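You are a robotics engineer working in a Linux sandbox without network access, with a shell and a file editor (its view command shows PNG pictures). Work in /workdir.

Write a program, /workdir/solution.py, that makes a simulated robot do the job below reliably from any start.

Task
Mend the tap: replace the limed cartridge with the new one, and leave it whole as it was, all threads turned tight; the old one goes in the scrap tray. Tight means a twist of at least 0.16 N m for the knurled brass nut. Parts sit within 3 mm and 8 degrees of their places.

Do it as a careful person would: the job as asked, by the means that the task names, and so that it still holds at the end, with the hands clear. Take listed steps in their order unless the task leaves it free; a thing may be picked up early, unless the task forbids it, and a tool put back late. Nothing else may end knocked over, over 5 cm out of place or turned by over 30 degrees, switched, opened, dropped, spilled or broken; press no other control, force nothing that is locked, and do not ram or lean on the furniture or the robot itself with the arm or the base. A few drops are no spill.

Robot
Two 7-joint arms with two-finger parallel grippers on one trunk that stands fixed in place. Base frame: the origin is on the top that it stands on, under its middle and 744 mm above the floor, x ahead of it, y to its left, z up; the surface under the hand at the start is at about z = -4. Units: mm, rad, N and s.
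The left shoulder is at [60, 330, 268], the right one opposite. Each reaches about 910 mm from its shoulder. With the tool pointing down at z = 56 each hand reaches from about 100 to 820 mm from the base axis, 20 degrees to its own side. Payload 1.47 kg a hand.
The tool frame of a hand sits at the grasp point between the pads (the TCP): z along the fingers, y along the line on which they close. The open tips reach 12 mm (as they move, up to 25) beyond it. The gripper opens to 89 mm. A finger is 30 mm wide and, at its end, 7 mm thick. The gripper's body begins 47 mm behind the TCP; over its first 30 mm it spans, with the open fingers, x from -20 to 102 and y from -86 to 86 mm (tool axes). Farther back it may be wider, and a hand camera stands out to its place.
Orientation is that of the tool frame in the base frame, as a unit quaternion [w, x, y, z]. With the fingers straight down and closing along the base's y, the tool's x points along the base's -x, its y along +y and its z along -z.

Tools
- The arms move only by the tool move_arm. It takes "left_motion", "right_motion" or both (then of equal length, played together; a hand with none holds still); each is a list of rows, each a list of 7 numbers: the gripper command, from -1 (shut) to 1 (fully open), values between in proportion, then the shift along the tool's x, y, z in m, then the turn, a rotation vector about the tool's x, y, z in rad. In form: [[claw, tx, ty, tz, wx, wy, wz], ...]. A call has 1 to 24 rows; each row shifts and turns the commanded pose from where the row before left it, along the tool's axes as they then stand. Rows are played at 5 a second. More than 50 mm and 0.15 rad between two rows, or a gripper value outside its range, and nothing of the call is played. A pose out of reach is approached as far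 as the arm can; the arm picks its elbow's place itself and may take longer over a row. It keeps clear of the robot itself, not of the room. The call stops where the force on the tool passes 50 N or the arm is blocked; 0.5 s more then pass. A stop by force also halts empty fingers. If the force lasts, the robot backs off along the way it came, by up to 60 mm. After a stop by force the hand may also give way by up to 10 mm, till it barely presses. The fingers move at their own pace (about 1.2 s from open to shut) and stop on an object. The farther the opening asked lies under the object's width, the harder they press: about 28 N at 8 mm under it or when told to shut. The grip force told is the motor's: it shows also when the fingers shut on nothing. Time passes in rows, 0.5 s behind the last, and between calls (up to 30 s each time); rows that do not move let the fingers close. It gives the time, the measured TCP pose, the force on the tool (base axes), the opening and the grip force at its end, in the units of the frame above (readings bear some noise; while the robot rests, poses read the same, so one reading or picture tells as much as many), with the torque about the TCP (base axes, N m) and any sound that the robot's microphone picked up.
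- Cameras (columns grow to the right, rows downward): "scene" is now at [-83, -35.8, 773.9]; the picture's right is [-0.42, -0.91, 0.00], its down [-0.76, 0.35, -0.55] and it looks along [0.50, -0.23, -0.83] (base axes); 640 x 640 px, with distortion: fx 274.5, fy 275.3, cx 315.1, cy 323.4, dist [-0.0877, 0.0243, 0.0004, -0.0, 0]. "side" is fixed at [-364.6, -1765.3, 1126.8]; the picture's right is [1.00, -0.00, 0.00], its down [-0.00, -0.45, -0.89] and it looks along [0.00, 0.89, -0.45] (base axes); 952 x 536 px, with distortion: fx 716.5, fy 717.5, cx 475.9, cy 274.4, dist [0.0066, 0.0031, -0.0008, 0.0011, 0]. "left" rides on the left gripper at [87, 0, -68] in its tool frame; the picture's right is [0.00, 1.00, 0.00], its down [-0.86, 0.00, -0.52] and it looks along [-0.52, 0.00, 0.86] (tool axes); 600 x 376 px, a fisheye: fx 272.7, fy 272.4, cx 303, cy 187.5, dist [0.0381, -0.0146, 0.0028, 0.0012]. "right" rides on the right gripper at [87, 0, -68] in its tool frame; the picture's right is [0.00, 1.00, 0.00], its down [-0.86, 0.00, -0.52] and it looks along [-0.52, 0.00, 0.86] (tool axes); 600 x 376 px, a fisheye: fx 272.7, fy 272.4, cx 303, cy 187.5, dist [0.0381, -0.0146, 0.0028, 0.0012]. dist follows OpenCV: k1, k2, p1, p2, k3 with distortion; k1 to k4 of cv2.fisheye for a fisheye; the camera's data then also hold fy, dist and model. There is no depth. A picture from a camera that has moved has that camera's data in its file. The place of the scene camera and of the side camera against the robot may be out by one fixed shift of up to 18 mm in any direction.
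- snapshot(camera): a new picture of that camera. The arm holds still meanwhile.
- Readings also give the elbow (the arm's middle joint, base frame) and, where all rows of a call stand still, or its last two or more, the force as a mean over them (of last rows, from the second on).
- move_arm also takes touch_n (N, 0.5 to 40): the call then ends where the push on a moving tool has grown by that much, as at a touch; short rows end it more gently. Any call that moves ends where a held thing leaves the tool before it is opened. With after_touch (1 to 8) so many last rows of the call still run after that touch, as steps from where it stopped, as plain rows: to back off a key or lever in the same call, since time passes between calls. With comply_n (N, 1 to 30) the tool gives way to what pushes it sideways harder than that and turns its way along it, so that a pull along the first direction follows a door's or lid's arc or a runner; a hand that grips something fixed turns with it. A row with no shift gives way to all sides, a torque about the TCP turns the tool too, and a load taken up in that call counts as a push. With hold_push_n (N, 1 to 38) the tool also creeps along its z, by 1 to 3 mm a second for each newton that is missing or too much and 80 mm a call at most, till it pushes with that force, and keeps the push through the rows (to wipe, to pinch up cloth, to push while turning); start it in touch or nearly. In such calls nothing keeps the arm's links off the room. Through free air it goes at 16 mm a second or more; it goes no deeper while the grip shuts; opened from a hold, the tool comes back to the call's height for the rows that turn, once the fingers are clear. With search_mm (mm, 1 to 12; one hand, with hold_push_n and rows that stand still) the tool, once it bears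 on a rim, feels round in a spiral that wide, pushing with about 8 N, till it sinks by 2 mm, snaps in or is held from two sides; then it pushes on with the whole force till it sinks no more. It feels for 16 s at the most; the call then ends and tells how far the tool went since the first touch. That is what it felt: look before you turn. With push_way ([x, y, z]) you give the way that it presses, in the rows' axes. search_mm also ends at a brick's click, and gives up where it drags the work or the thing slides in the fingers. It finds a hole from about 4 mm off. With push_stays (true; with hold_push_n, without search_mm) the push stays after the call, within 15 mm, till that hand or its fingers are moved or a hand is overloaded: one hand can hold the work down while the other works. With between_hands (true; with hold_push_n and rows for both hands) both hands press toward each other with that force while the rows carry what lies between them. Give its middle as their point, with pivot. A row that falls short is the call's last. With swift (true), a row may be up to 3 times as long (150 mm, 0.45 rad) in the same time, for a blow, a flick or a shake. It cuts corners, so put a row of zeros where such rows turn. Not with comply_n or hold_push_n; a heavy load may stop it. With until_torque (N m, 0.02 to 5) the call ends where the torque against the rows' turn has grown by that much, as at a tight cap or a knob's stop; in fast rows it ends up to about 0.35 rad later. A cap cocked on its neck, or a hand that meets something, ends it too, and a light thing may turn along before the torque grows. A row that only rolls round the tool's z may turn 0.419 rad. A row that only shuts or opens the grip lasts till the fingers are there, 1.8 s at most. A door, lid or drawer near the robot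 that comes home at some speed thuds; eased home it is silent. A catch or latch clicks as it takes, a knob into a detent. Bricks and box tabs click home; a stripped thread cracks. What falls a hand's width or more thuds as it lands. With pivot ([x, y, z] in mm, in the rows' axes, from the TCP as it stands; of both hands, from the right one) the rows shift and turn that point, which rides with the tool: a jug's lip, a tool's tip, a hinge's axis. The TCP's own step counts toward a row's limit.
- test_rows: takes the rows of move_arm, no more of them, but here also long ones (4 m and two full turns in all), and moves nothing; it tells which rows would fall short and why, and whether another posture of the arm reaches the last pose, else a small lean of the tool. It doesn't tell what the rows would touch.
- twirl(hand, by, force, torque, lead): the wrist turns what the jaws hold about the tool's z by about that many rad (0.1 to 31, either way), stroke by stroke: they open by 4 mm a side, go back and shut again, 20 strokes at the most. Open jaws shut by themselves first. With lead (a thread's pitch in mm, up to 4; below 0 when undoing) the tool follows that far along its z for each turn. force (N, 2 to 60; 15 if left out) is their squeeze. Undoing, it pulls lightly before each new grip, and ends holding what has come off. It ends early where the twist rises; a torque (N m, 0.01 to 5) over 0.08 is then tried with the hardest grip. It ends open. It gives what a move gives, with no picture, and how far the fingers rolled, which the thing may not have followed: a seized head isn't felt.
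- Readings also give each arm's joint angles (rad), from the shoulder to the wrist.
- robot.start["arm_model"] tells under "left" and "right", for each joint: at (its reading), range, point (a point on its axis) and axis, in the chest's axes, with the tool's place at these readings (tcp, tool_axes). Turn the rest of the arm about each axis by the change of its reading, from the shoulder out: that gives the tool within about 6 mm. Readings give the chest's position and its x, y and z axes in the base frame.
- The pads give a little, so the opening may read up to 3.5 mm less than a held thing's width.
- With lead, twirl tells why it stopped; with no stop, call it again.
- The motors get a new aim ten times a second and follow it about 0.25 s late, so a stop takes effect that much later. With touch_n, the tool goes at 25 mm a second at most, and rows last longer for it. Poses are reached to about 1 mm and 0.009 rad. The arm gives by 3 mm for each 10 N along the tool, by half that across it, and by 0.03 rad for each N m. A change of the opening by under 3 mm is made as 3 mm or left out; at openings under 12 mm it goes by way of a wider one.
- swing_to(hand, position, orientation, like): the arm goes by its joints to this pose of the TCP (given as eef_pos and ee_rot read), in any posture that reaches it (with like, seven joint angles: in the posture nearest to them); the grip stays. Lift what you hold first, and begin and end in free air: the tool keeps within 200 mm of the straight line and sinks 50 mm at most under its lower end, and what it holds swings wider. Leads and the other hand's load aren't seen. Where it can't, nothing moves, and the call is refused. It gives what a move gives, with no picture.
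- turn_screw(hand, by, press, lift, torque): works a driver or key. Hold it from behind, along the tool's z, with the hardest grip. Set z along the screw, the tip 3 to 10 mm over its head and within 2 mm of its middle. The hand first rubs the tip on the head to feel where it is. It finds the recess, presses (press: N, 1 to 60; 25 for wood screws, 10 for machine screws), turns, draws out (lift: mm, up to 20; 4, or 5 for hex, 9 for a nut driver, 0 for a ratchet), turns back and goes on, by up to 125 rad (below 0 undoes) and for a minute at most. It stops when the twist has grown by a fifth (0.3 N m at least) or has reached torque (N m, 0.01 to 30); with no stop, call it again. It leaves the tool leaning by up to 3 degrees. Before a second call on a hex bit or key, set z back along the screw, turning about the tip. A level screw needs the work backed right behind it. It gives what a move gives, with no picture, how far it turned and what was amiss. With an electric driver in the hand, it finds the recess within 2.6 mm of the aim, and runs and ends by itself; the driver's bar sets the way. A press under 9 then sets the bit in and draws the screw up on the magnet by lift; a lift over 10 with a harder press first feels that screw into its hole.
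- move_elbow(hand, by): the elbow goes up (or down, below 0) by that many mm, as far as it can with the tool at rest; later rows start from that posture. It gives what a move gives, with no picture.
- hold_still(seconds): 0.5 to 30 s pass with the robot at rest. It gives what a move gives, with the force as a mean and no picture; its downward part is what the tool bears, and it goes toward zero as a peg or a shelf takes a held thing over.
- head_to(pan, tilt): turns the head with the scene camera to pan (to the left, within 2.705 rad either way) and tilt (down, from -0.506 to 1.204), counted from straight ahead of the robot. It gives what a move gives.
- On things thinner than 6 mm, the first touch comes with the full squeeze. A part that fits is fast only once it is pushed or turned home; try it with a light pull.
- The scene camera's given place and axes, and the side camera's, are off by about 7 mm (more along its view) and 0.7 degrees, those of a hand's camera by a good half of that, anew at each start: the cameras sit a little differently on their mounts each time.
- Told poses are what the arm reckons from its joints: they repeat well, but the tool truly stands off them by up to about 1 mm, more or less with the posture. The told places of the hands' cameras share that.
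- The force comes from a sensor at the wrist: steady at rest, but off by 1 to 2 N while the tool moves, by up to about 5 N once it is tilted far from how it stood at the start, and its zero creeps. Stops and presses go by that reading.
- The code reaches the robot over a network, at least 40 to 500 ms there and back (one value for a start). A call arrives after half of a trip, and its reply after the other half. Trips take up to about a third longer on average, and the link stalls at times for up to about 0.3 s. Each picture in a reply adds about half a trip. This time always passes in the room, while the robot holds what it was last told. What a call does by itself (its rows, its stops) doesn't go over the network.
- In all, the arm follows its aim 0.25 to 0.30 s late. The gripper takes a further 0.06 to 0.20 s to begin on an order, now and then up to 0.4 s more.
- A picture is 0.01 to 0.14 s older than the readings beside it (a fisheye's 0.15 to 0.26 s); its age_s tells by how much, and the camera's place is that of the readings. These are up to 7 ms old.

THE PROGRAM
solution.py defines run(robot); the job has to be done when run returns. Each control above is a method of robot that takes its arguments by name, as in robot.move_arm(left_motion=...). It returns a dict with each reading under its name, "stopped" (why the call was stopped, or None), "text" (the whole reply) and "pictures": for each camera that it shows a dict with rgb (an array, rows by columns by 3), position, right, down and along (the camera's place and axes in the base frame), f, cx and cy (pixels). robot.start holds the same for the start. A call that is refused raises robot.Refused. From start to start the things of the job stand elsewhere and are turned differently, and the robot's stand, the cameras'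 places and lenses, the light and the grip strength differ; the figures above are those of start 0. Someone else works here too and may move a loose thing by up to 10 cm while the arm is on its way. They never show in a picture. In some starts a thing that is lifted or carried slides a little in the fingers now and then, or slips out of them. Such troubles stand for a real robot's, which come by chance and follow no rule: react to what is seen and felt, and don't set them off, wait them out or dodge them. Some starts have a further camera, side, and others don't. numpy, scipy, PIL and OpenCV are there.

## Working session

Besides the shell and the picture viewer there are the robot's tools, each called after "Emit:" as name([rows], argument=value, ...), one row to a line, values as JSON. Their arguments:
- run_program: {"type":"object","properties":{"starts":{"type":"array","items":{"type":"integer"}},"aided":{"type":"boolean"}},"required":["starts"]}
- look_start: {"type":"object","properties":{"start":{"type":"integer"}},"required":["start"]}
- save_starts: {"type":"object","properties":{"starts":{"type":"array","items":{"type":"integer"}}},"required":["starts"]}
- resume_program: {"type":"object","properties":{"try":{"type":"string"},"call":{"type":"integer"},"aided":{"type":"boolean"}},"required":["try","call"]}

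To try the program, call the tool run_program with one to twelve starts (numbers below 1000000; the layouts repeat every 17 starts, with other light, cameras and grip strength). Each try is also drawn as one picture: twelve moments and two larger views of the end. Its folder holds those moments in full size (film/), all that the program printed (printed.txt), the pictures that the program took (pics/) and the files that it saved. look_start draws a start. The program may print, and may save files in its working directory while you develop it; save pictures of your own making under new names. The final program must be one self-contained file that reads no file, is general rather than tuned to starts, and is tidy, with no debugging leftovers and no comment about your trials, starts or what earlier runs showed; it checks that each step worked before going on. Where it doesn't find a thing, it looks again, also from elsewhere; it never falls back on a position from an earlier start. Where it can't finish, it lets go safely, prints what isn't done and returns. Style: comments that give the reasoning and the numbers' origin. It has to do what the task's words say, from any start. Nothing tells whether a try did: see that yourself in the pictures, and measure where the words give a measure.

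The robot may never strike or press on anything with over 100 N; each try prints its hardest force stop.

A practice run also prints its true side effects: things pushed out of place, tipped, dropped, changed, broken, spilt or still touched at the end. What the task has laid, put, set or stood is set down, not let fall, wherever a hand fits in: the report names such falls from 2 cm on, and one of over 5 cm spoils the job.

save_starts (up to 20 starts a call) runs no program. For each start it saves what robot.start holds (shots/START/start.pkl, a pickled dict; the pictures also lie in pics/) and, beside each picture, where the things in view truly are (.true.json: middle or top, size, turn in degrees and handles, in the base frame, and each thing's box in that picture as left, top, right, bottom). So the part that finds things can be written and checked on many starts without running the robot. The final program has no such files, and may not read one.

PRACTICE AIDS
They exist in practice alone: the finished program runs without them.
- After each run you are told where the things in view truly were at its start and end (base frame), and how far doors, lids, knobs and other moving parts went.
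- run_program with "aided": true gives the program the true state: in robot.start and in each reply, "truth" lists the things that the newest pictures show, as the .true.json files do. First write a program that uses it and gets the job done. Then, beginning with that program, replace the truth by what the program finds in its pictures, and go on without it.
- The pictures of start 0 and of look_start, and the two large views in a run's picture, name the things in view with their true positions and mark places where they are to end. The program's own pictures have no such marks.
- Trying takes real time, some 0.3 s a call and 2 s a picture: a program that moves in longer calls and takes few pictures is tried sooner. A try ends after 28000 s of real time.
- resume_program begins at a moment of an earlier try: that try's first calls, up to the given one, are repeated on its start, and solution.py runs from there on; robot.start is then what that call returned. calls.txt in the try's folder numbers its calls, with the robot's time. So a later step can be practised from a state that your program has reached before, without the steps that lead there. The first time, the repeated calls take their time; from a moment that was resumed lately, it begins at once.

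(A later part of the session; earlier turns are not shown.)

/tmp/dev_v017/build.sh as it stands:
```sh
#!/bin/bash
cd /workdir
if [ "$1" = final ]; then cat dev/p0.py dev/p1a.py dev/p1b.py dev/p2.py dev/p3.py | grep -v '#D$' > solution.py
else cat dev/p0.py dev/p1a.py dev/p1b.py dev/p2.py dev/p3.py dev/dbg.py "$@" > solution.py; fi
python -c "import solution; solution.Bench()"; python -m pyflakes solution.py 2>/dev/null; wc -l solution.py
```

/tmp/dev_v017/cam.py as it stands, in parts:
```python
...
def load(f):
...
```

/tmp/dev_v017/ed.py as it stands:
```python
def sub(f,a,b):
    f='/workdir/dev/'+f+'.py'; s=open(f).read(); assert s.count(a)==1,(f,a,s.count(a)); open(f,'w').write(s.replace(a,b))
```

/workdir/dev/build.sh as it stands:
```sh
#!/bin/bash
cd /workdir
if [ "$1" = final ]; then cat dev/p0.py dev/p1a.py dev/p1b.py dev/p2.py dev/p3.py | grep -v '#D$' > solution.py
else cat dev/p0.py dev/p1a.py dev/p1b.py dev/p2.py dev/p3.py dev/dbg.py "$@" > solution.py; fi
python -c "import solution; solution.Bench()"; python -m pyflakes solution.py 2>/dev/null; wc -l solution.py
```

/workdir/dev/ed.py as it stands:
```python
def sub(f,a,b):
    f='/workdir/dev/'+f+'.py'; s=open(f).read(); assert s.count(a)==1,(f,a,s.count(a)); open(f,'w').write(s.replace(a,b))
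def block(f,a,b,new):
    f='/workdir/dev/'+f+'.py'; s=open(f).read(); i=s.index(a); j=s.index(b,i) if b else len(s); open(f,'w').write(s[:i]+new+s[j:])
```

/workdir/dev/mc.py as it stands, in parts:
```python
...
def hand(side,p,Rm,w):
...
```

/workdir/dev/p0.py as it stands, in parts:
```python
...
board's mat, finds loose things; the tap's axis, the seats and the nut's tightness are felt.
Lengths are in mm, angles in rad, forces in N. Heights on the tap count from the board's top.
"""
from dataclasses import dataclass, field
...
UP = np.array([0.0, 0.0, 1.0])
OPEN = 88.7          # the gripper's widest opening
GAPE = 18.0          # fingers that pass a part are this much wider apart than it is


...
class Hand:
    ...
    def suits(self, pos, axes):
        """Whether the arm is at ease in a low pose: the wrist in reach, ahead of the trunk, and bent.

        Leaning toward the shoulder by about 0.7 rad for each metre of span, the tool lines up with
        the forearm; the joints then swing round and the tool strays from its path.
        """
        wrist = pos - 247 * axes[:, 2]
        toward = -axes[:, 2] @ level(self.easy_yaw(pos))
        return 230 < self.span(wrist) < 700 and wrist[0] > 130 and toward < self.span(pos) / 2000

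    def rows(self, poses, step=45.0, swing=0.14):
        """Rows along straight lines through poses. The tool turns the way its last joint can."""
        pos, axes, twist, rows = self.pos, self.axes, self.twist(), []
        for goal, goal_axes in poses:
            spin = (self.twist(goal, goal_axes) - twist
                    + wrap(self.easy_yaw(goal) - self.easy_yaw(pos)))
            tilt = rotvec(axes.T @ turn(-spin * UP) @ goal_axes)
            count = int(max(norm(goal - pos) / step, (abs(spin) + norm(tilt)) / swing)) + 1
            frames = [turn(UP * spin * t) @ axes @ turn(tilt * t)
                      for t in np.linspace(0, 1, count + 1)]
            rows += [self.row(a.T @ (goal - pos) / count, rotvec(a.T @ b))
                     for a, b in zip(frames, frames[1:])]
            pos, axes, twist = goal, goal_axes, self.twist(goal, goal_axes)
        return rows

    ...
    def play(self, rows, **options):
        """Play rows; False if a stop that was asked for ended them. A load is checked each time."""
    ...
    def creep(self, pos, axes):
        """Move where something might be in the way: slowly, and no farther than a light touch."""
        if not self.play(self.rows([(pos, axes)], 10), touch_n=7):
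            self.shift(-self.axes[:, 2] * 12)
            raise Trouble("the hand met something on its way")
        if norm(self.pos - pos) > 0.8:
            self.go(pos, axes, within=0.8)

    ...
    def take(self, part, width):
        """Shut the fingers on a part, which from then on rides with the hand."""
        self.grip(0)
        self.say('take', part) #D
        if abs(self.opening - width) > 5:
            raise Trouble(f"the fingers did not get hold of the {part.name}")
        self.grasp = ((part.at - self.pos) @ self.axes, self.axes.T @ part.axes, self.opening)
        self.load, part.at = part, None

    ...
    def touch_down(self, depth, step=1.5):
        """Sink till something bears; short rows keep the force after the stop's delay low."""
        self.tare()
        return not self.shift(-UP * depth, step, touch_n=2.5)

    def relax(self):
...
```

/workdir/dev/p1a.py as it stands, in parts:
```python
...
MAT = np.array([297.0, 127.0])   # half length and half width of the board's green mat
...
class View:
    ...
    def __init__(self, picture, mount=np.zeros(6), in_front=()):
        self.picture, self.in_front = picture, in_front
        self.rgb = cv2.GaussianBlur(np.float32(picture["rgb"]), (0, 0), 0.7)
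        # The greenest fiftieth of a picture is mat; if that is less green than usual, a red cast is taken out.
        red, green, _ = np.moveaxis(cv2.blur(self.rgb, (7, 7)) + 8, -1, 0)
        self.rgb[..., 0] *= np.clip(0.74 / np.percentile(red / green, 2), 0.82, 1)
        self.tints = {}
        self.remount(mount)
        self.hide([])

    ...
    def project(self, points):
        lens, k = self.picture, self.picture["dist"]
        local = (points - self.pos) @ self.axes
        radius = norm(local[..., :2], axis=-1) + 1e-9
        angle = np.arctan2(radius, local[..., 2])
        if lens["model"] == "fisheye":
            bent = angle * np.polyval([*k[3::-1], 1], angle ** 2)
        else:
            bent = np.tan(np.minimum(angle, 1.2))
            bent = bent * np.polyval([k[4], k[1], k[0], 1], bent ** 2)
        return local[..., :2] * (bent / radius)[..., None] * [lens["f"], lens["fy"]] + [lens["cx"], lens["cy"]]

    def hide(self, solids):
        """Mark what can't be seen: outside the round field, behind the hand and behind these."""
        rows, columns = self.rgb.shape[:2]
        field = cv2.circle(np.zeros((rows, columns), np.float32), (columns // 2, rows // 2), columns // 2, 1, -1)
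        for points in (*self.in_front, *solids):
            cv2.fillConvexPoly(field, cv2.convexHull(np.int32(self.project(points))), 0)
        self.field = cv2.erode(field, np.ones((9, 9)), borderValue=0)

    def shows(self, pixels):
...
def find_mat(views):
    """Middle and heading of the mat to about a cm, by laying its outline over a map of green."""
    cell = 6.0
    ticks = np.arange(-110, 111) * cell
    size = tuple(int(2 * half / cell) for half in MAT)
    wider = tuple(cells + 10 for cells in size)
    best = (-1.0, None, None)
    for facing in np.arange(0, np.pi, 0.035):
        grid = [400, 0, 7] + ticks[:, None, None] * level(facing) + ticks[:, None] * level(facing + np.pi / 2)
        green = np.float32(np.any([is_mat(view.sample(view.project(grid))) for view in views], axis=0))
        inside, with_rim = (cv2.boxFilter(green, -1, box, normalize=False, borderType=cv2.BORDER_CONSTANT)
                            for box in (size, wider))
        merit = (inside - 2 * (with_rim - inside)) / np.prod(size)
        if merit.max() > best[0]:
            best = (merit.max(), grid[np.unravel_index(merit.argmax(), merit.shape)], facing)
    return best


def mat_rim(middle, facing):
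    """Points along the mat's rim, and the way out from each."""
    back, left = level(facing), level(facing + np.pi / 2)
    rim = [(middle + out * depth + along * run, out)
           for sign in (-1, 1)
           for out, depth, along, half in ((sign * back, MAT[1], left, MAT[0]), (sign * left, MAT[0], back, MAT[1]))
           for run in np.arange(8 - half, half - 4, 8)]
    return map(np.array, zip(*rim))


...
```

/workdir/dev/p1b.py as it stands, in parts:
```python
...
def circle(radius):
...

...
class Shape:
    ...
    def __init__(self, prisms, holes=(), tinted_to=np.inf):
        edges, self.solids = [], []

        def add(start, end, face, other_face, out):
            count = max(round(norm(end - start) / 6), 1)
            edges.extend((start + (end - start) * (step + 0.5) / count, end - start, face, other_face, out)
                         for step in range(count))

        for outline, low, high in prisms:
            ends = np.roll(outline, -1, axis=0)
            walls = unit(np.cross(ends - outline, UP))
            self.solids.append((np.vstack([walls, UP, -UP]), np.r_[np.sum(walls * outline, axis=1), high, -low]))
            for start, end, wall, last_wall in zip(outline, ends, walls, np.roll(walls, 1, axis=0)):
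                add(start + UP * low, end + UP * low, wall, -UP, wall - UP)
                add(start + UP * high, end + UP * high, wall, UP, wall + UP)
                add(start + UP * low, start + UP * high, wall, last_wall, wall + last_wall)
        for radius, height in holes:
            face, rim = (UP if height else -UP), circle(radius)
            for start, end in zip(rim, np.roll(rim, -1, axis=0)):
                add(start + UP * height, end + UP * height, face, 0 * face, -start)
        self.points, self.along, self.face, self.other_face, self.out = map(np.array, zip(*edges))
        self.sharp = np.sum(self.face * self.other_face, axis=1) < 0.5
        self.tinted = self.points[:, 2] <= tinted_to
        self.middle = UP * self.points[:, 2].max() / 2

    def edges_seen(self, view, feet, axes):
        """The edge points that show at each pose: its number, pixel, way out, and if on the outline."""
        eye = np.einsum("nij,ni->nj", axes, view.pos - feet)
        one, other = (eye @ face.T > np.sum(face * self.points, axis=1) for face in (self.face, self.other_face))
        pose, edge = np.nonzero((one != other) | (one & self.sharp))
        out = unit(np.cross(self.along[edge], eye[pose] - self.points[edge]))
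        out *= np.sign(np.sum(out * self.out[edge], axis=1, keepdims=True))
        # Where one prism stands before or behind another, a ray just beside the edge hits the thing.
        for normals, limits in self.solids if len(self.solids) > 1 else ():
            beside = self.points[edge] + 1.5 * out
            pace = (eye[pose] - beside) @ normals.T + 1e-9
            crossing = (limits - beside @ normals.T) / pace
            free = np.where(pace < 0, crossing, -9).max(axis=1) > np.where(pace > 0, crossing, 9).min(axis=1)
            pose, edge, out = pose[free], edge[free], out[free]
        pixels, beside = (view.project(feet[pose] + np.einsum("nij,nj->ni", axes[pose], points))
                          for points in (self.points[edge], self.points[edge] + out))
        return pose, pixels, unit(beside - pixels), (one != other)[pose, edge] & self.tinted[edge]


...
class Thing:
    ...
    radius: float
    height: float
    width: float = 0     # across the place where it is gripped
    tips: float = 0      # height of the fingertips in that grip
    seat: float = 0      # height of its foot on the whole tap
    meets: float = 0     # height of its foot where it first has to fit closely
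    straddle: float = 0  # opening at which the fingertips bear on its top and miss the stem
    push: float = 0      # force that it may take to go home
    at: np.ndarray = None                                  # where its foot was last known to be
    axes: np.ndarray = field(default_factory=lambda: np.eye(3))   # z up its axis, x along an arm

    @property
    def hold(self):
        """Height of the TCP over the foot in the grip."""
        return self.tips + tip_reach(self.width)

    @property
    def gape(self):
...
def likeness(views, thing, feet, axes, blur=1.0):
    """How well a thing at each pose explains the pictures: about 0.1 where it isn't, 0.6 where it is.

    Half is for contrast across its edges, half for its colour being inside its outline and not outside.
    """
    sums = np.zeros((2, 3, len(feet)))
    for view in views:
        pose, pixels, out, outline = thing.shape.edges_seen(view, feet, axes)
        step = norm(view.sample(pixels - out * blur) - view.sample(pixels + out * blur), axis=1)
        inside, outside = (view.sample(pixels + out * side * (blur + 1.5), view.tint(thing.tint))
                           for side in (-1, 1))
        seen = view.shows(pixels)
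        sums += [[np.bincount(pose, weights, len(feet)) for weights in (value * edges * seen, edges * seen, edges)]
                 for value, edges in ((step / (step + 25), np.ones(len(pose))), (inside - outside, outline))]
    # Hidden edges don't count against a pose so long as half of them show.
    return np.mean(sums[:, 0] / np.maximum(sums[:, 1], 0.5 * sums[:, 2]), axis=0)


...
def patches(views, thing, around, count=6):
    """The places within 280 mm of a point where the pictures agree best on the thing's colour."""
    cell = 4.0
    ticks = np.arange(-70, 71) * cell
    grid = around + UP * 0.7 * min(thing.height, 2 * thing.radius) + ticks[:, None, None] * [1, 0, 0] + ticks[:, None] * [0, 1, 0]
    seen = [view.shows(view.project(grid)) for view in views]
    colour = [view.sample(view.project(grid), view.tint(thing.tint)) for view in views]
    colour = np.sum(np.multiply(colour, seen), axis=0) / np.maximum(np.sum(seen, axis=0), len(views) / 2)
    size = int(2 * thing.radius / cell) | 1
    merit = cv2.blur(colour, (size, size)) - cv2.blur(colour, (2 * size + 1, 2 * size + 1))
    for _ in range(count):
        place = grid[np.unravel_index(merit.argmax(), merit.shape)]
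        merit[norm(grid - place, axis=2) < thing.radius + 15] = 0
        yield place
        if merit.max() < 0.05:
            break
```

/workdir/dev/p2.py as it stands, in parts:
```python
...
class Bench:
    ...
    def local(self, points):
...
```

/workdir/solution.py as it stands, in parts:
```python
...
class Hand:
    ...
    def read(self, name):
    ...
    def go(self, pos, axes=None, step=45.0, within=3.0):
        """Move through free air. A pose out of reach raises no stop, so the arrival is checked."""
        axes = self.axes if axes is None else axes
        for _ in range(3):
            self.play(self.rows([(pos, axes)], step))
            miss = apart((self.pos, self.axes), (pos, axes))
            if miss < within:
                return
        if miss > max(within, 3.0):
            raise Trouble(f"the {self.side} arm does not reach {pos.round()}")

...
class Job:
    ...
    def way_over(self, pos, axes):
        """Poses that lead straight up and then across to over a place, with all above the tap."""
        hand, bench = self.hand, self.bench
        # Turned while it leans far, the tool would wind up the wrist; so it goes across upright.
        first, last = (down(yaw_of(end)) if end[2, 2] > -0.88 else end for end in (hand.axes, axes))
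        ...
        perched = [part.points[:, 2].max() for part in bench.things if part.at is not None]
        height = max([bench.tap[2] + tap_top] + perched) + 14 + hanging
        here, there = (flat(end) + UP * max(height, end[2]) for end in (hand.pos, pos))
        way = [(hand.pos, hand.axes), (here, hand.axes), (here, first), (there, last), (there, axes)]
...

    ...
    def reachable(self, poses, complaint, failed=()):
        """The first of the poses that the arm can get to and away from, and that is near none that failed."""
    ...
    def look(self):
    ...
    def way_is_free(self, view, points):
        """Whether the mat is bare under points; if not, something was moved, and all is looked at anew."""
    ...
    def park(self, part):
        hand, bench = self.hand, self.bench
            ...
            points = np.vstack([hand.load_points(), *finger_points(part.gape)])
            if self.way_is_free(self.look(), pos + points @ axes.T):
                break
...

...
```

View /tmp/a.png

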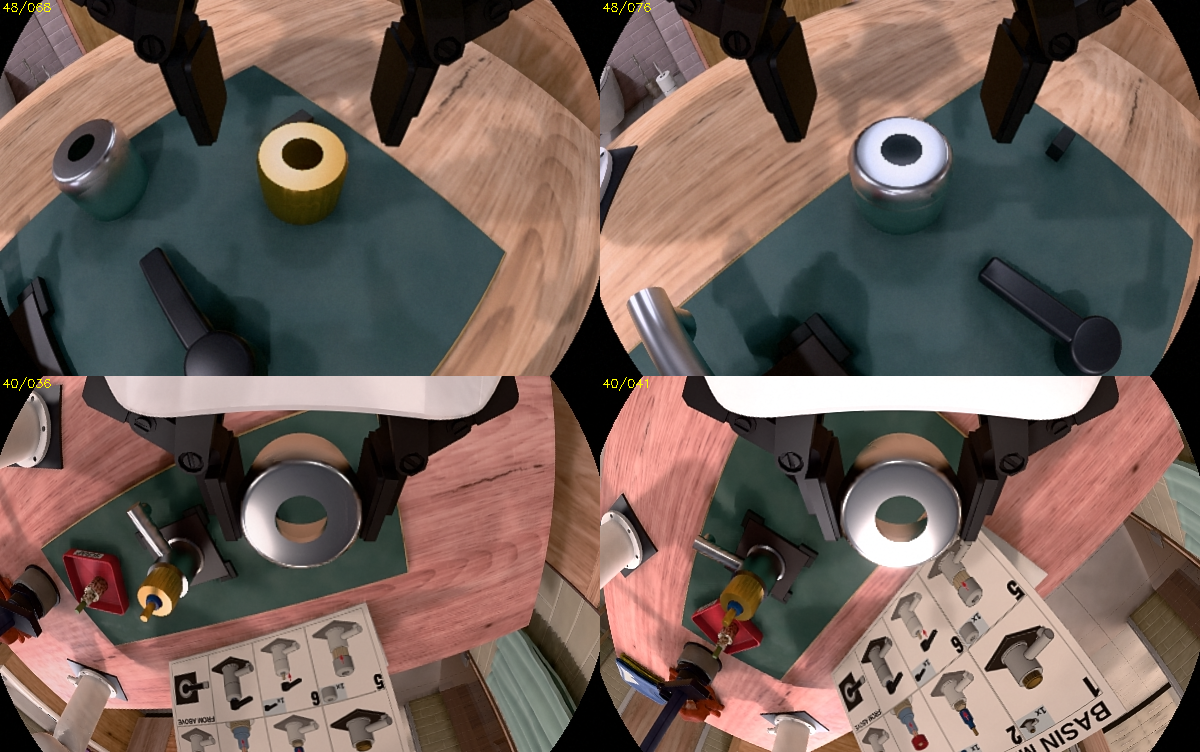

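```bash
cd /workdir && python - <<'E'
exec(open('dev/ed.py').read())
sub('p3','''        for _ in range(3):
            pos, axes = self.reachable(bench.parking_poses''','''        for last_choice in (False, False, True):
            pos, axes = self.reachable(bench.parking_poses''')
sub('p3','''            if self.way_is_free(self.look(), pos + points @ axes.T):''','''            if last_choice or self.way_is_free(self.look(), pos + points @ axes.T):''')
sub('p3','''        height = max([bench.tap[2] + tap_top] + perched) + 14 + hanging
''','''        clearance = 28 if hand.load else 14   # a load may slide down by the length of the pads
        height = max([bench.tap[2] + tap_top] + perched) + clearance + hanging
''')
E
python - <<'E'
import json,glob
for f in glob.glob('/workdir/shots/0/**/*scene*.true.json',recursive=True):
    j=json.load(open(f)); 
    for t in (j if isinstance(j,list) else j['things']): print(str(t)[:330])
E
dev/build.sh final; awk 'length>110' solution.py | wc -l; awk 'length>100' solution.py | wc -l; awk 'length>115 {print FILENAME":"FNR": "length}' dev/p*.py
```

```text
{'name': 'new cartridge', 'centre': [382.0, -273.0, 47.0], 'size': [30.0, 30.0, 78.0], 'yaw': 80.0, 'tilt': 0, 'foot_top_z': [8.0, 87.0], 'box': [312, 309, 321, 328]}
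{'name': 'chrome tap cover', 'centre': [266.0, -102.0, 100.0], 'size': [56.0, 56.0, 44.0], 'yaw': -76.0, 'tilt': 0, 'foot_top_z': [78.0, 122.0], 'box': [268, 348, 290, 372]}
{'name': 'black tap lever', 'centre': [237.0, -110.0, 140.0], 'size': [32.0, 91.0, 25.0], 'yaw': -76.0, 'tilt': 0, 'foot_top_z': [128.0, 153.0], 'box': [271, 345, 297, 374]}
{'name': 'scrap tray', 'top': [258.0, -275.0, 12.0], 'size': [100.0, 100.0], 'yaw': -76.0}
{'name': 'tap leaflet', 'centre': [528.0, -71.0, 129.0], 'size': [420.0, 193.0, 265.0], 'yaw': -78.0, 'tilt': 0, 'foot_top_z': [-4.0, 261.0], 'box': [147, 220, 311, 367]}
{'name': 'basin tap body', 'centre': [241.0, -108.0, 50.0], 'size': [100.0, 150.0, 84.0], 'yaw': -76.0, 'tilt': 0, 'foot_top_z': [8.0, 92.0], 'box': [259, 355, 305, 395]}
{'name': 'tap work board', 'centre': [275.0, -100.0, 9.0], 'size': [600.0, 260.0, 26.0], 'yaw': -76.0, 'tilt': 0, 'foot_top_z': [-4.0, 22.0], 'box': [171, 298, 364, 478]}
{'name': 'red t-shirt', 'centre': [378.0, -714.0, 28.0], 'corners': [[267.0, -690.0, 0.0], [452.0, -817.0, 4.0], [484.0, -733.0, -2.0], [285.0, -635.0, 0.0]], 'top_z': 107.0, 'own_corners': [[302.0, -738.0, -3.0], [370.0, -712.0, -3.0], [449.0, -797.0, -3.0], [305.0, -653.0, -3.0]], 'lies_open': 0.21, 'neck': [464.0, -715.0, 1.0
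{'name': 'scrap tray', 'centre': [258.0, -275.0, 21.0], 'size': [110.0, 110.0, 25.0], 'yaw': -76.0, 'tilt': 0, 'foot_top_z': [8.0, 33.0], 'box': [311, 330, 358, 375]}
1500 solution.py
29
113
dev/p1a.py:92: 116
dev/p1b.py:173: 130
dev/p2.py:48: 116
dev/p2.py:162: 117
dev/p2.py:192: 117
dev/p2.py:259: 118
dev/p2.py:263: 119
dev/p3.py:50: 122
dev/p3.py:64: 120
dev/p3.py:74: 118
dev/p3.py:158: 118
dev/p3.py:485: 130
```

```bash
cd /workdir && python - <<'E'
exec(open('dev/ed.py').read())
# ---- p0
sub('p0','''Lengths are in mm, angles in rad, forces in N. Heights on the tap count from the board's top.
''','''Lever, cover, nut and ring come off and wait on the mat; they go back on in the reverse order.
A part that slips or is moved is sought, stood up if it fell, and taken again.

Lengths are in mm, angles in rad, forces in N. Heights on the tap count from the board's top.
Figures of the robot are from its data sheet; those of tap, board and tray are their measured sizes.
''')
sub('p0','''GAPE = 18.0          # fingers that pass a part are this much wider apart than it is
''','''GAPE = 18.0          # fingers pass a part 9 mm off on each side, three times the camera's error
WRIST = 247.0        # from the TCP back to the wrist's middle joint
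''')
sub('p0','pos - 247 * axes[:, 2]','pos - WRIST * axes[:, 2]')
sub('p0','''        """Rows along straight lines through poses. The tool turns the way its last joint can."""
''','''        """Rows, within their limits of 50 mm and 0.15 rad, along straight lines through poses.

        The tool turns the way that its last joint can, which need not be the shorter one.
        """
''')
sub('p0','''        """Move where something might be in the way: slowly, and no farther than a light touch."""
        if not self.play(self.rows([(pos, axes)], 10), touch_n=7):
''','''        """Move where something might be in the way: slowly, and no farther than a light touch."""
        if not self.play(self.rows([(pos, axes)], 10), touch_n=7):   # a tilted sensor is off by up to 5 N
''')
sub('p0','''        if abs(self.opening - width) > 5:
''','''        if abs(self.opening - width) > 5:   # the pads give by up to 3.5 mm
''')
sub('p0','''step, touch_n=2.5)
''','''step, touch_n=2.5)   # a moving sensor is off by up to 2 N
''')
# ---- p1a
sub('p1a','''        # The greenest fiftieth of a picture is mat; if that is less green than usual, a red cast is taken out.
''','''        # The greenest fiftieth of a picture is mat. More red in it than 0.74 of its green is a colour cast.
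''')
sub('p1a','''        return local[..., :2] * (bent / radius)[..., None] * [lens["f"], lens["fy"]] + [lens["cx"], lens["cy"]]
''','''        focal, centre = [lens["f"], lens["fy"]], [lens["cx"], lens["cy"]]
        return local[..., :2] * (bent / radius)[..., None] * focal + centre
''')
sub('p1a','''        field = cv2.circle(np.zeros((rows, columns), np.float32), (columns // 2, rows // 2), columns // 2, 1, -1)
        for points in (*self.in_front, *solids):
            cv2.fillConvexPoly(field, cv2.convexHull(np.int32(self.project(points))), 0)
        self.field = cv2.erode(field, np.ones((9, 9)), borderValue=0)
''','''        clear = np.zeros((rows, columns), np.float32)
        cv2.circle(clear, (columns // 2, rows // 2), columns // 2, 1, -1)
        for points in (*self.in_front, *solids):
            cv2.fillConvexPoly(clear, cv2.convexHull(np.int32(self.project(points))), 0)
        self.field = cv2.erode(clear, np.ones((9, 9)), borderValue=0)
''')
sub('p1a','''    """Middle and heading of the mat to about a cm, by laying its outline over a map of green."""
    cell = 6.0
''','''    """How well, where and how turned the mat's outline fits a map of the green on the table."""
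    cell = 6.0
    ahead = np.array([400.0, 0.0, 7.0])   # amid the arms' reach, a board's thickness over the table
''')
sub('p1a','grid = [400, 0, 7] + ticks','grid = ahead + ticks')
sub('p1a','''    rim = [(middle + out * depth + along * run, out)
           for sign in (-1, 1)
           for out, depth, along, half in ((sign * back, MAT[1], left, MAT[0]), (sign * left, MAT[0], back, MAT[1]))
''','''    rim = [(middle + sign * out * depth + along * run, sign * out)
           for sign in (-1, 1)
           for out, depth, along, half in ((back, MAT[1], left, MAT[0]), (left, MAT[0], back, MAT[1]))
''')
# ---- p1b
sub('p1b','''        sums += [[np.bincount(pose, weights, len(feet)) for weights in (value * edges * seen, edges * seen, edges)]
                 for value, edges in ((step / (step + 25), np.ones(len(pose))), (inside - outside, outline))]
''','''        # A step of 25 grey levels, well over the pictures' grain, counts half.
        cues = (step / (step + 25), np.ones(len(pose))), (inside - outside, outline)
        sums += [[np.bincount(pose, edges * weights, len(feet)) for weights in (value * seen, seen, 1)]
                 for value, edges in cues]
''')
sub('p1b','''    grid = around + UP * 0.7 * min(thing.height, 2 * thing.radius) + ticks[:, None, None] * [1, 0, 0] + ticks[:, None] * [0, 1, 0]
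''','''    height = 0.7 * min(thing.height, 2 * thing.radius)   # inside it, however it lies
    grid = around + UP * height + ticks[:, None, None] * [1, 0, 0] + ticks[:, None] * [0, 1, 0]
''')
sub('p1b','''            self.solids.append((np.vstack([walls, UP, -UP]), np.r_[np.sum(walls * outline, axis=1), high, -low]))
''','''            limits = np.r_[np.sum(walls * outline, axis=1), high, -low]
            self.solids.append((np.vstack([walls, UP, -UP]), limits))
''')
sub('p1b','''            free = np.where(pace < 0, crossing, -9).max(axis=1) > np.where(pace > 0, crossing, 9).min(axis=1)
''','''            enters, leaves = np.where(pace < 0, crossing, -9), np.where(pace > 0, crossing, 9)
            free = enters.max(axis=1) > leaves.min(axis=1)
''')
sub('p1b','''    at: np.ndarray = None                                  # where its foot was last known to be
''','''    at: np.ndarray = None                                         # where its foot was last known to be
''')
E
dev/build.sh final; awk 'length>108 && !/#D$/ {print FILENAME":"FNR": "$0}' dev/p*.py
```

```text
1516 solution.py
dev/p1a.py:62:         return values.reshape(-1, *image.shape[2:])[:len(spots)].reshape(pixels.shape[:-1] + image.shape[2:])
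dev/p1a.py:150:     return np.array([*state[6:8], middle[2]]), state[8], state[:6], np.sum(abs(misses(state, edges, 4)) < 0.46)
dev/p1b.py:66:         one, other = (eye @ face.T > np.sum(face * self.points, axis=1) for face in (self.face, self.other_face))
dev/p2.py:7: LEANS = np.vstack([circle(angle)[::6] for angle in np.arange(0, 1.25, 0.05)])   # of the tool, as rotation vectors
dev/p2.py:47:         self.lever = Thing("lever", Shape([(circle(15.5), 0, 24.5), (oblong(10, 74, 7.7), 14.5, 23.5)]), "black",
dev/p2.py:48:                            [lean(0, TIPPED), upright, lean(0, 0.11) @ on_side, lean(0, 0.11) @ on_side.T, inverted],
dev/p2.py:52:         self.nut = Thing("nut", Shape([(circle(22.5), 0, 35.5)], [(9.5, 35.5), (18.5, 0)]), "brass", any_way,
dev/p2.py:105:         """How far behind the tap the leaflet's foot has to be, as it leans back, to leave room for points."""
dev/p2.py:111:         return min(((points @ WAYS.T)[:, None] - blocks).max(axis=2).min(), 0.9 * (leaflet - self.depth(points)))
dev/p2.py:154:                     ready = on_side and hand.suits(pos, then) and self.room(pos + fingers @ then.T, blocks) > 0
dev/p2.py:162:                     poses = [pose for entry in places[first:first + 25] for pose in rated(*entry, leaning, goal > 0)]
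dev/p2.py:166:         """Ways to grip a part that lies anyhow: the point, the part's width there, and the yaws that suit."""
dev/p2.py:181:         grips = [(point, part.width, np.r_[along, along - 0.4, along + 0.4])] + [(end, 15, along) for end in arm]
dev/p2.py:186:         """What speaks against gripping a point of a part from a pose, on the scale of mm of missing room."""
dev/p2.py:192:         _, lacking = righting(part.axes @ part.rests[0][2] @ axes, (part.points - pos) @ axes, closing_points(width))
dev/p2.py:213:                 pos += axes[:, 2] / axes[2, 2] * (max(under + 1.5 - pos[2] - (fingers @ axes[2]).min(), 0) + rise)
dev/p2.py:217:                     strain = 3 * abs(pitch) + 15 * abs(roll) + 0.3 * (abs(aside) + abs(hand.twist(pos, axes)))
dev/p2.py:246:             old = 0 if thing in (self.new, self.tray) else likeness(self.bare, thing, foot[None], axes[None])[0]
dev/p2.py:253:         lying = best_first(weigh(*self.spot(views, thing, rest, place, reach)) for rest, place in guesses)[0]
dev/p2.py:259:             askew.append(weigh(*fit(views, thing, axes, foot + axes @ thing.shape.middle, 5, 0.2, play=14, tilt=0.6)))
dev/p2.py:263:         askew += [fit(views, thing, rest, perch + abs(rest @ thing.shape.middle) * UP, reach, np.pi, play=30, tilt=0.6)
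dev/p2.py:272:         local = local[(local[:, 2] < 80) & (abs(local[:, 0] - TAP_OFF) < MAT[1] - 6) & (abs(local[:, 1]) < 240)
dev/p3.py:50:         return [pose for before, pose in zip(way, way[1:-1]) if apart(before, pose) > 3 < apart(pose, way[-1])] + way[-1:]
dev/p3.py:59:         """The first of the poses that the arm can get to and away from, and that is near none that failed."""
dev/p3.py:64:                 if self.hand.can_reach(self.way_over(pos, axes) + [(pos, axes), (back, axes), (back + UP * 110, axes)]):
dev/p3.py:74:         return View(self.rig.picture(hand.side), self.mount, [hand.pos + points @ hand.axes.T for points in in_front])
dev/p3.py:87:         """Views of a point from four sides, with the hand over the board, clear of the leaflet and the trunk."""
dev/p3.py:126:         """Find the mat by the head's camera, at need with the arms aside and the head turned; then all else."""
dev/p3.py:158:                     norm(flat(thing.at - point)) < 90 or self.recognise(thing, self.look_around(thing.at), thing.at)):
dev/p3.py:356:         """Grip a standing part as it is to go on. It is looked at from above, and again at the last moment."""
dev/p3.py:425:                 # Seal, thread and snaps begin within 13 mm of the seat; a rim stops it 19 mm or more over it.
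dev/p3.py:544:         """Take a part from wherever it is and deliver it; when that goes wrong, make good and start over."""
```

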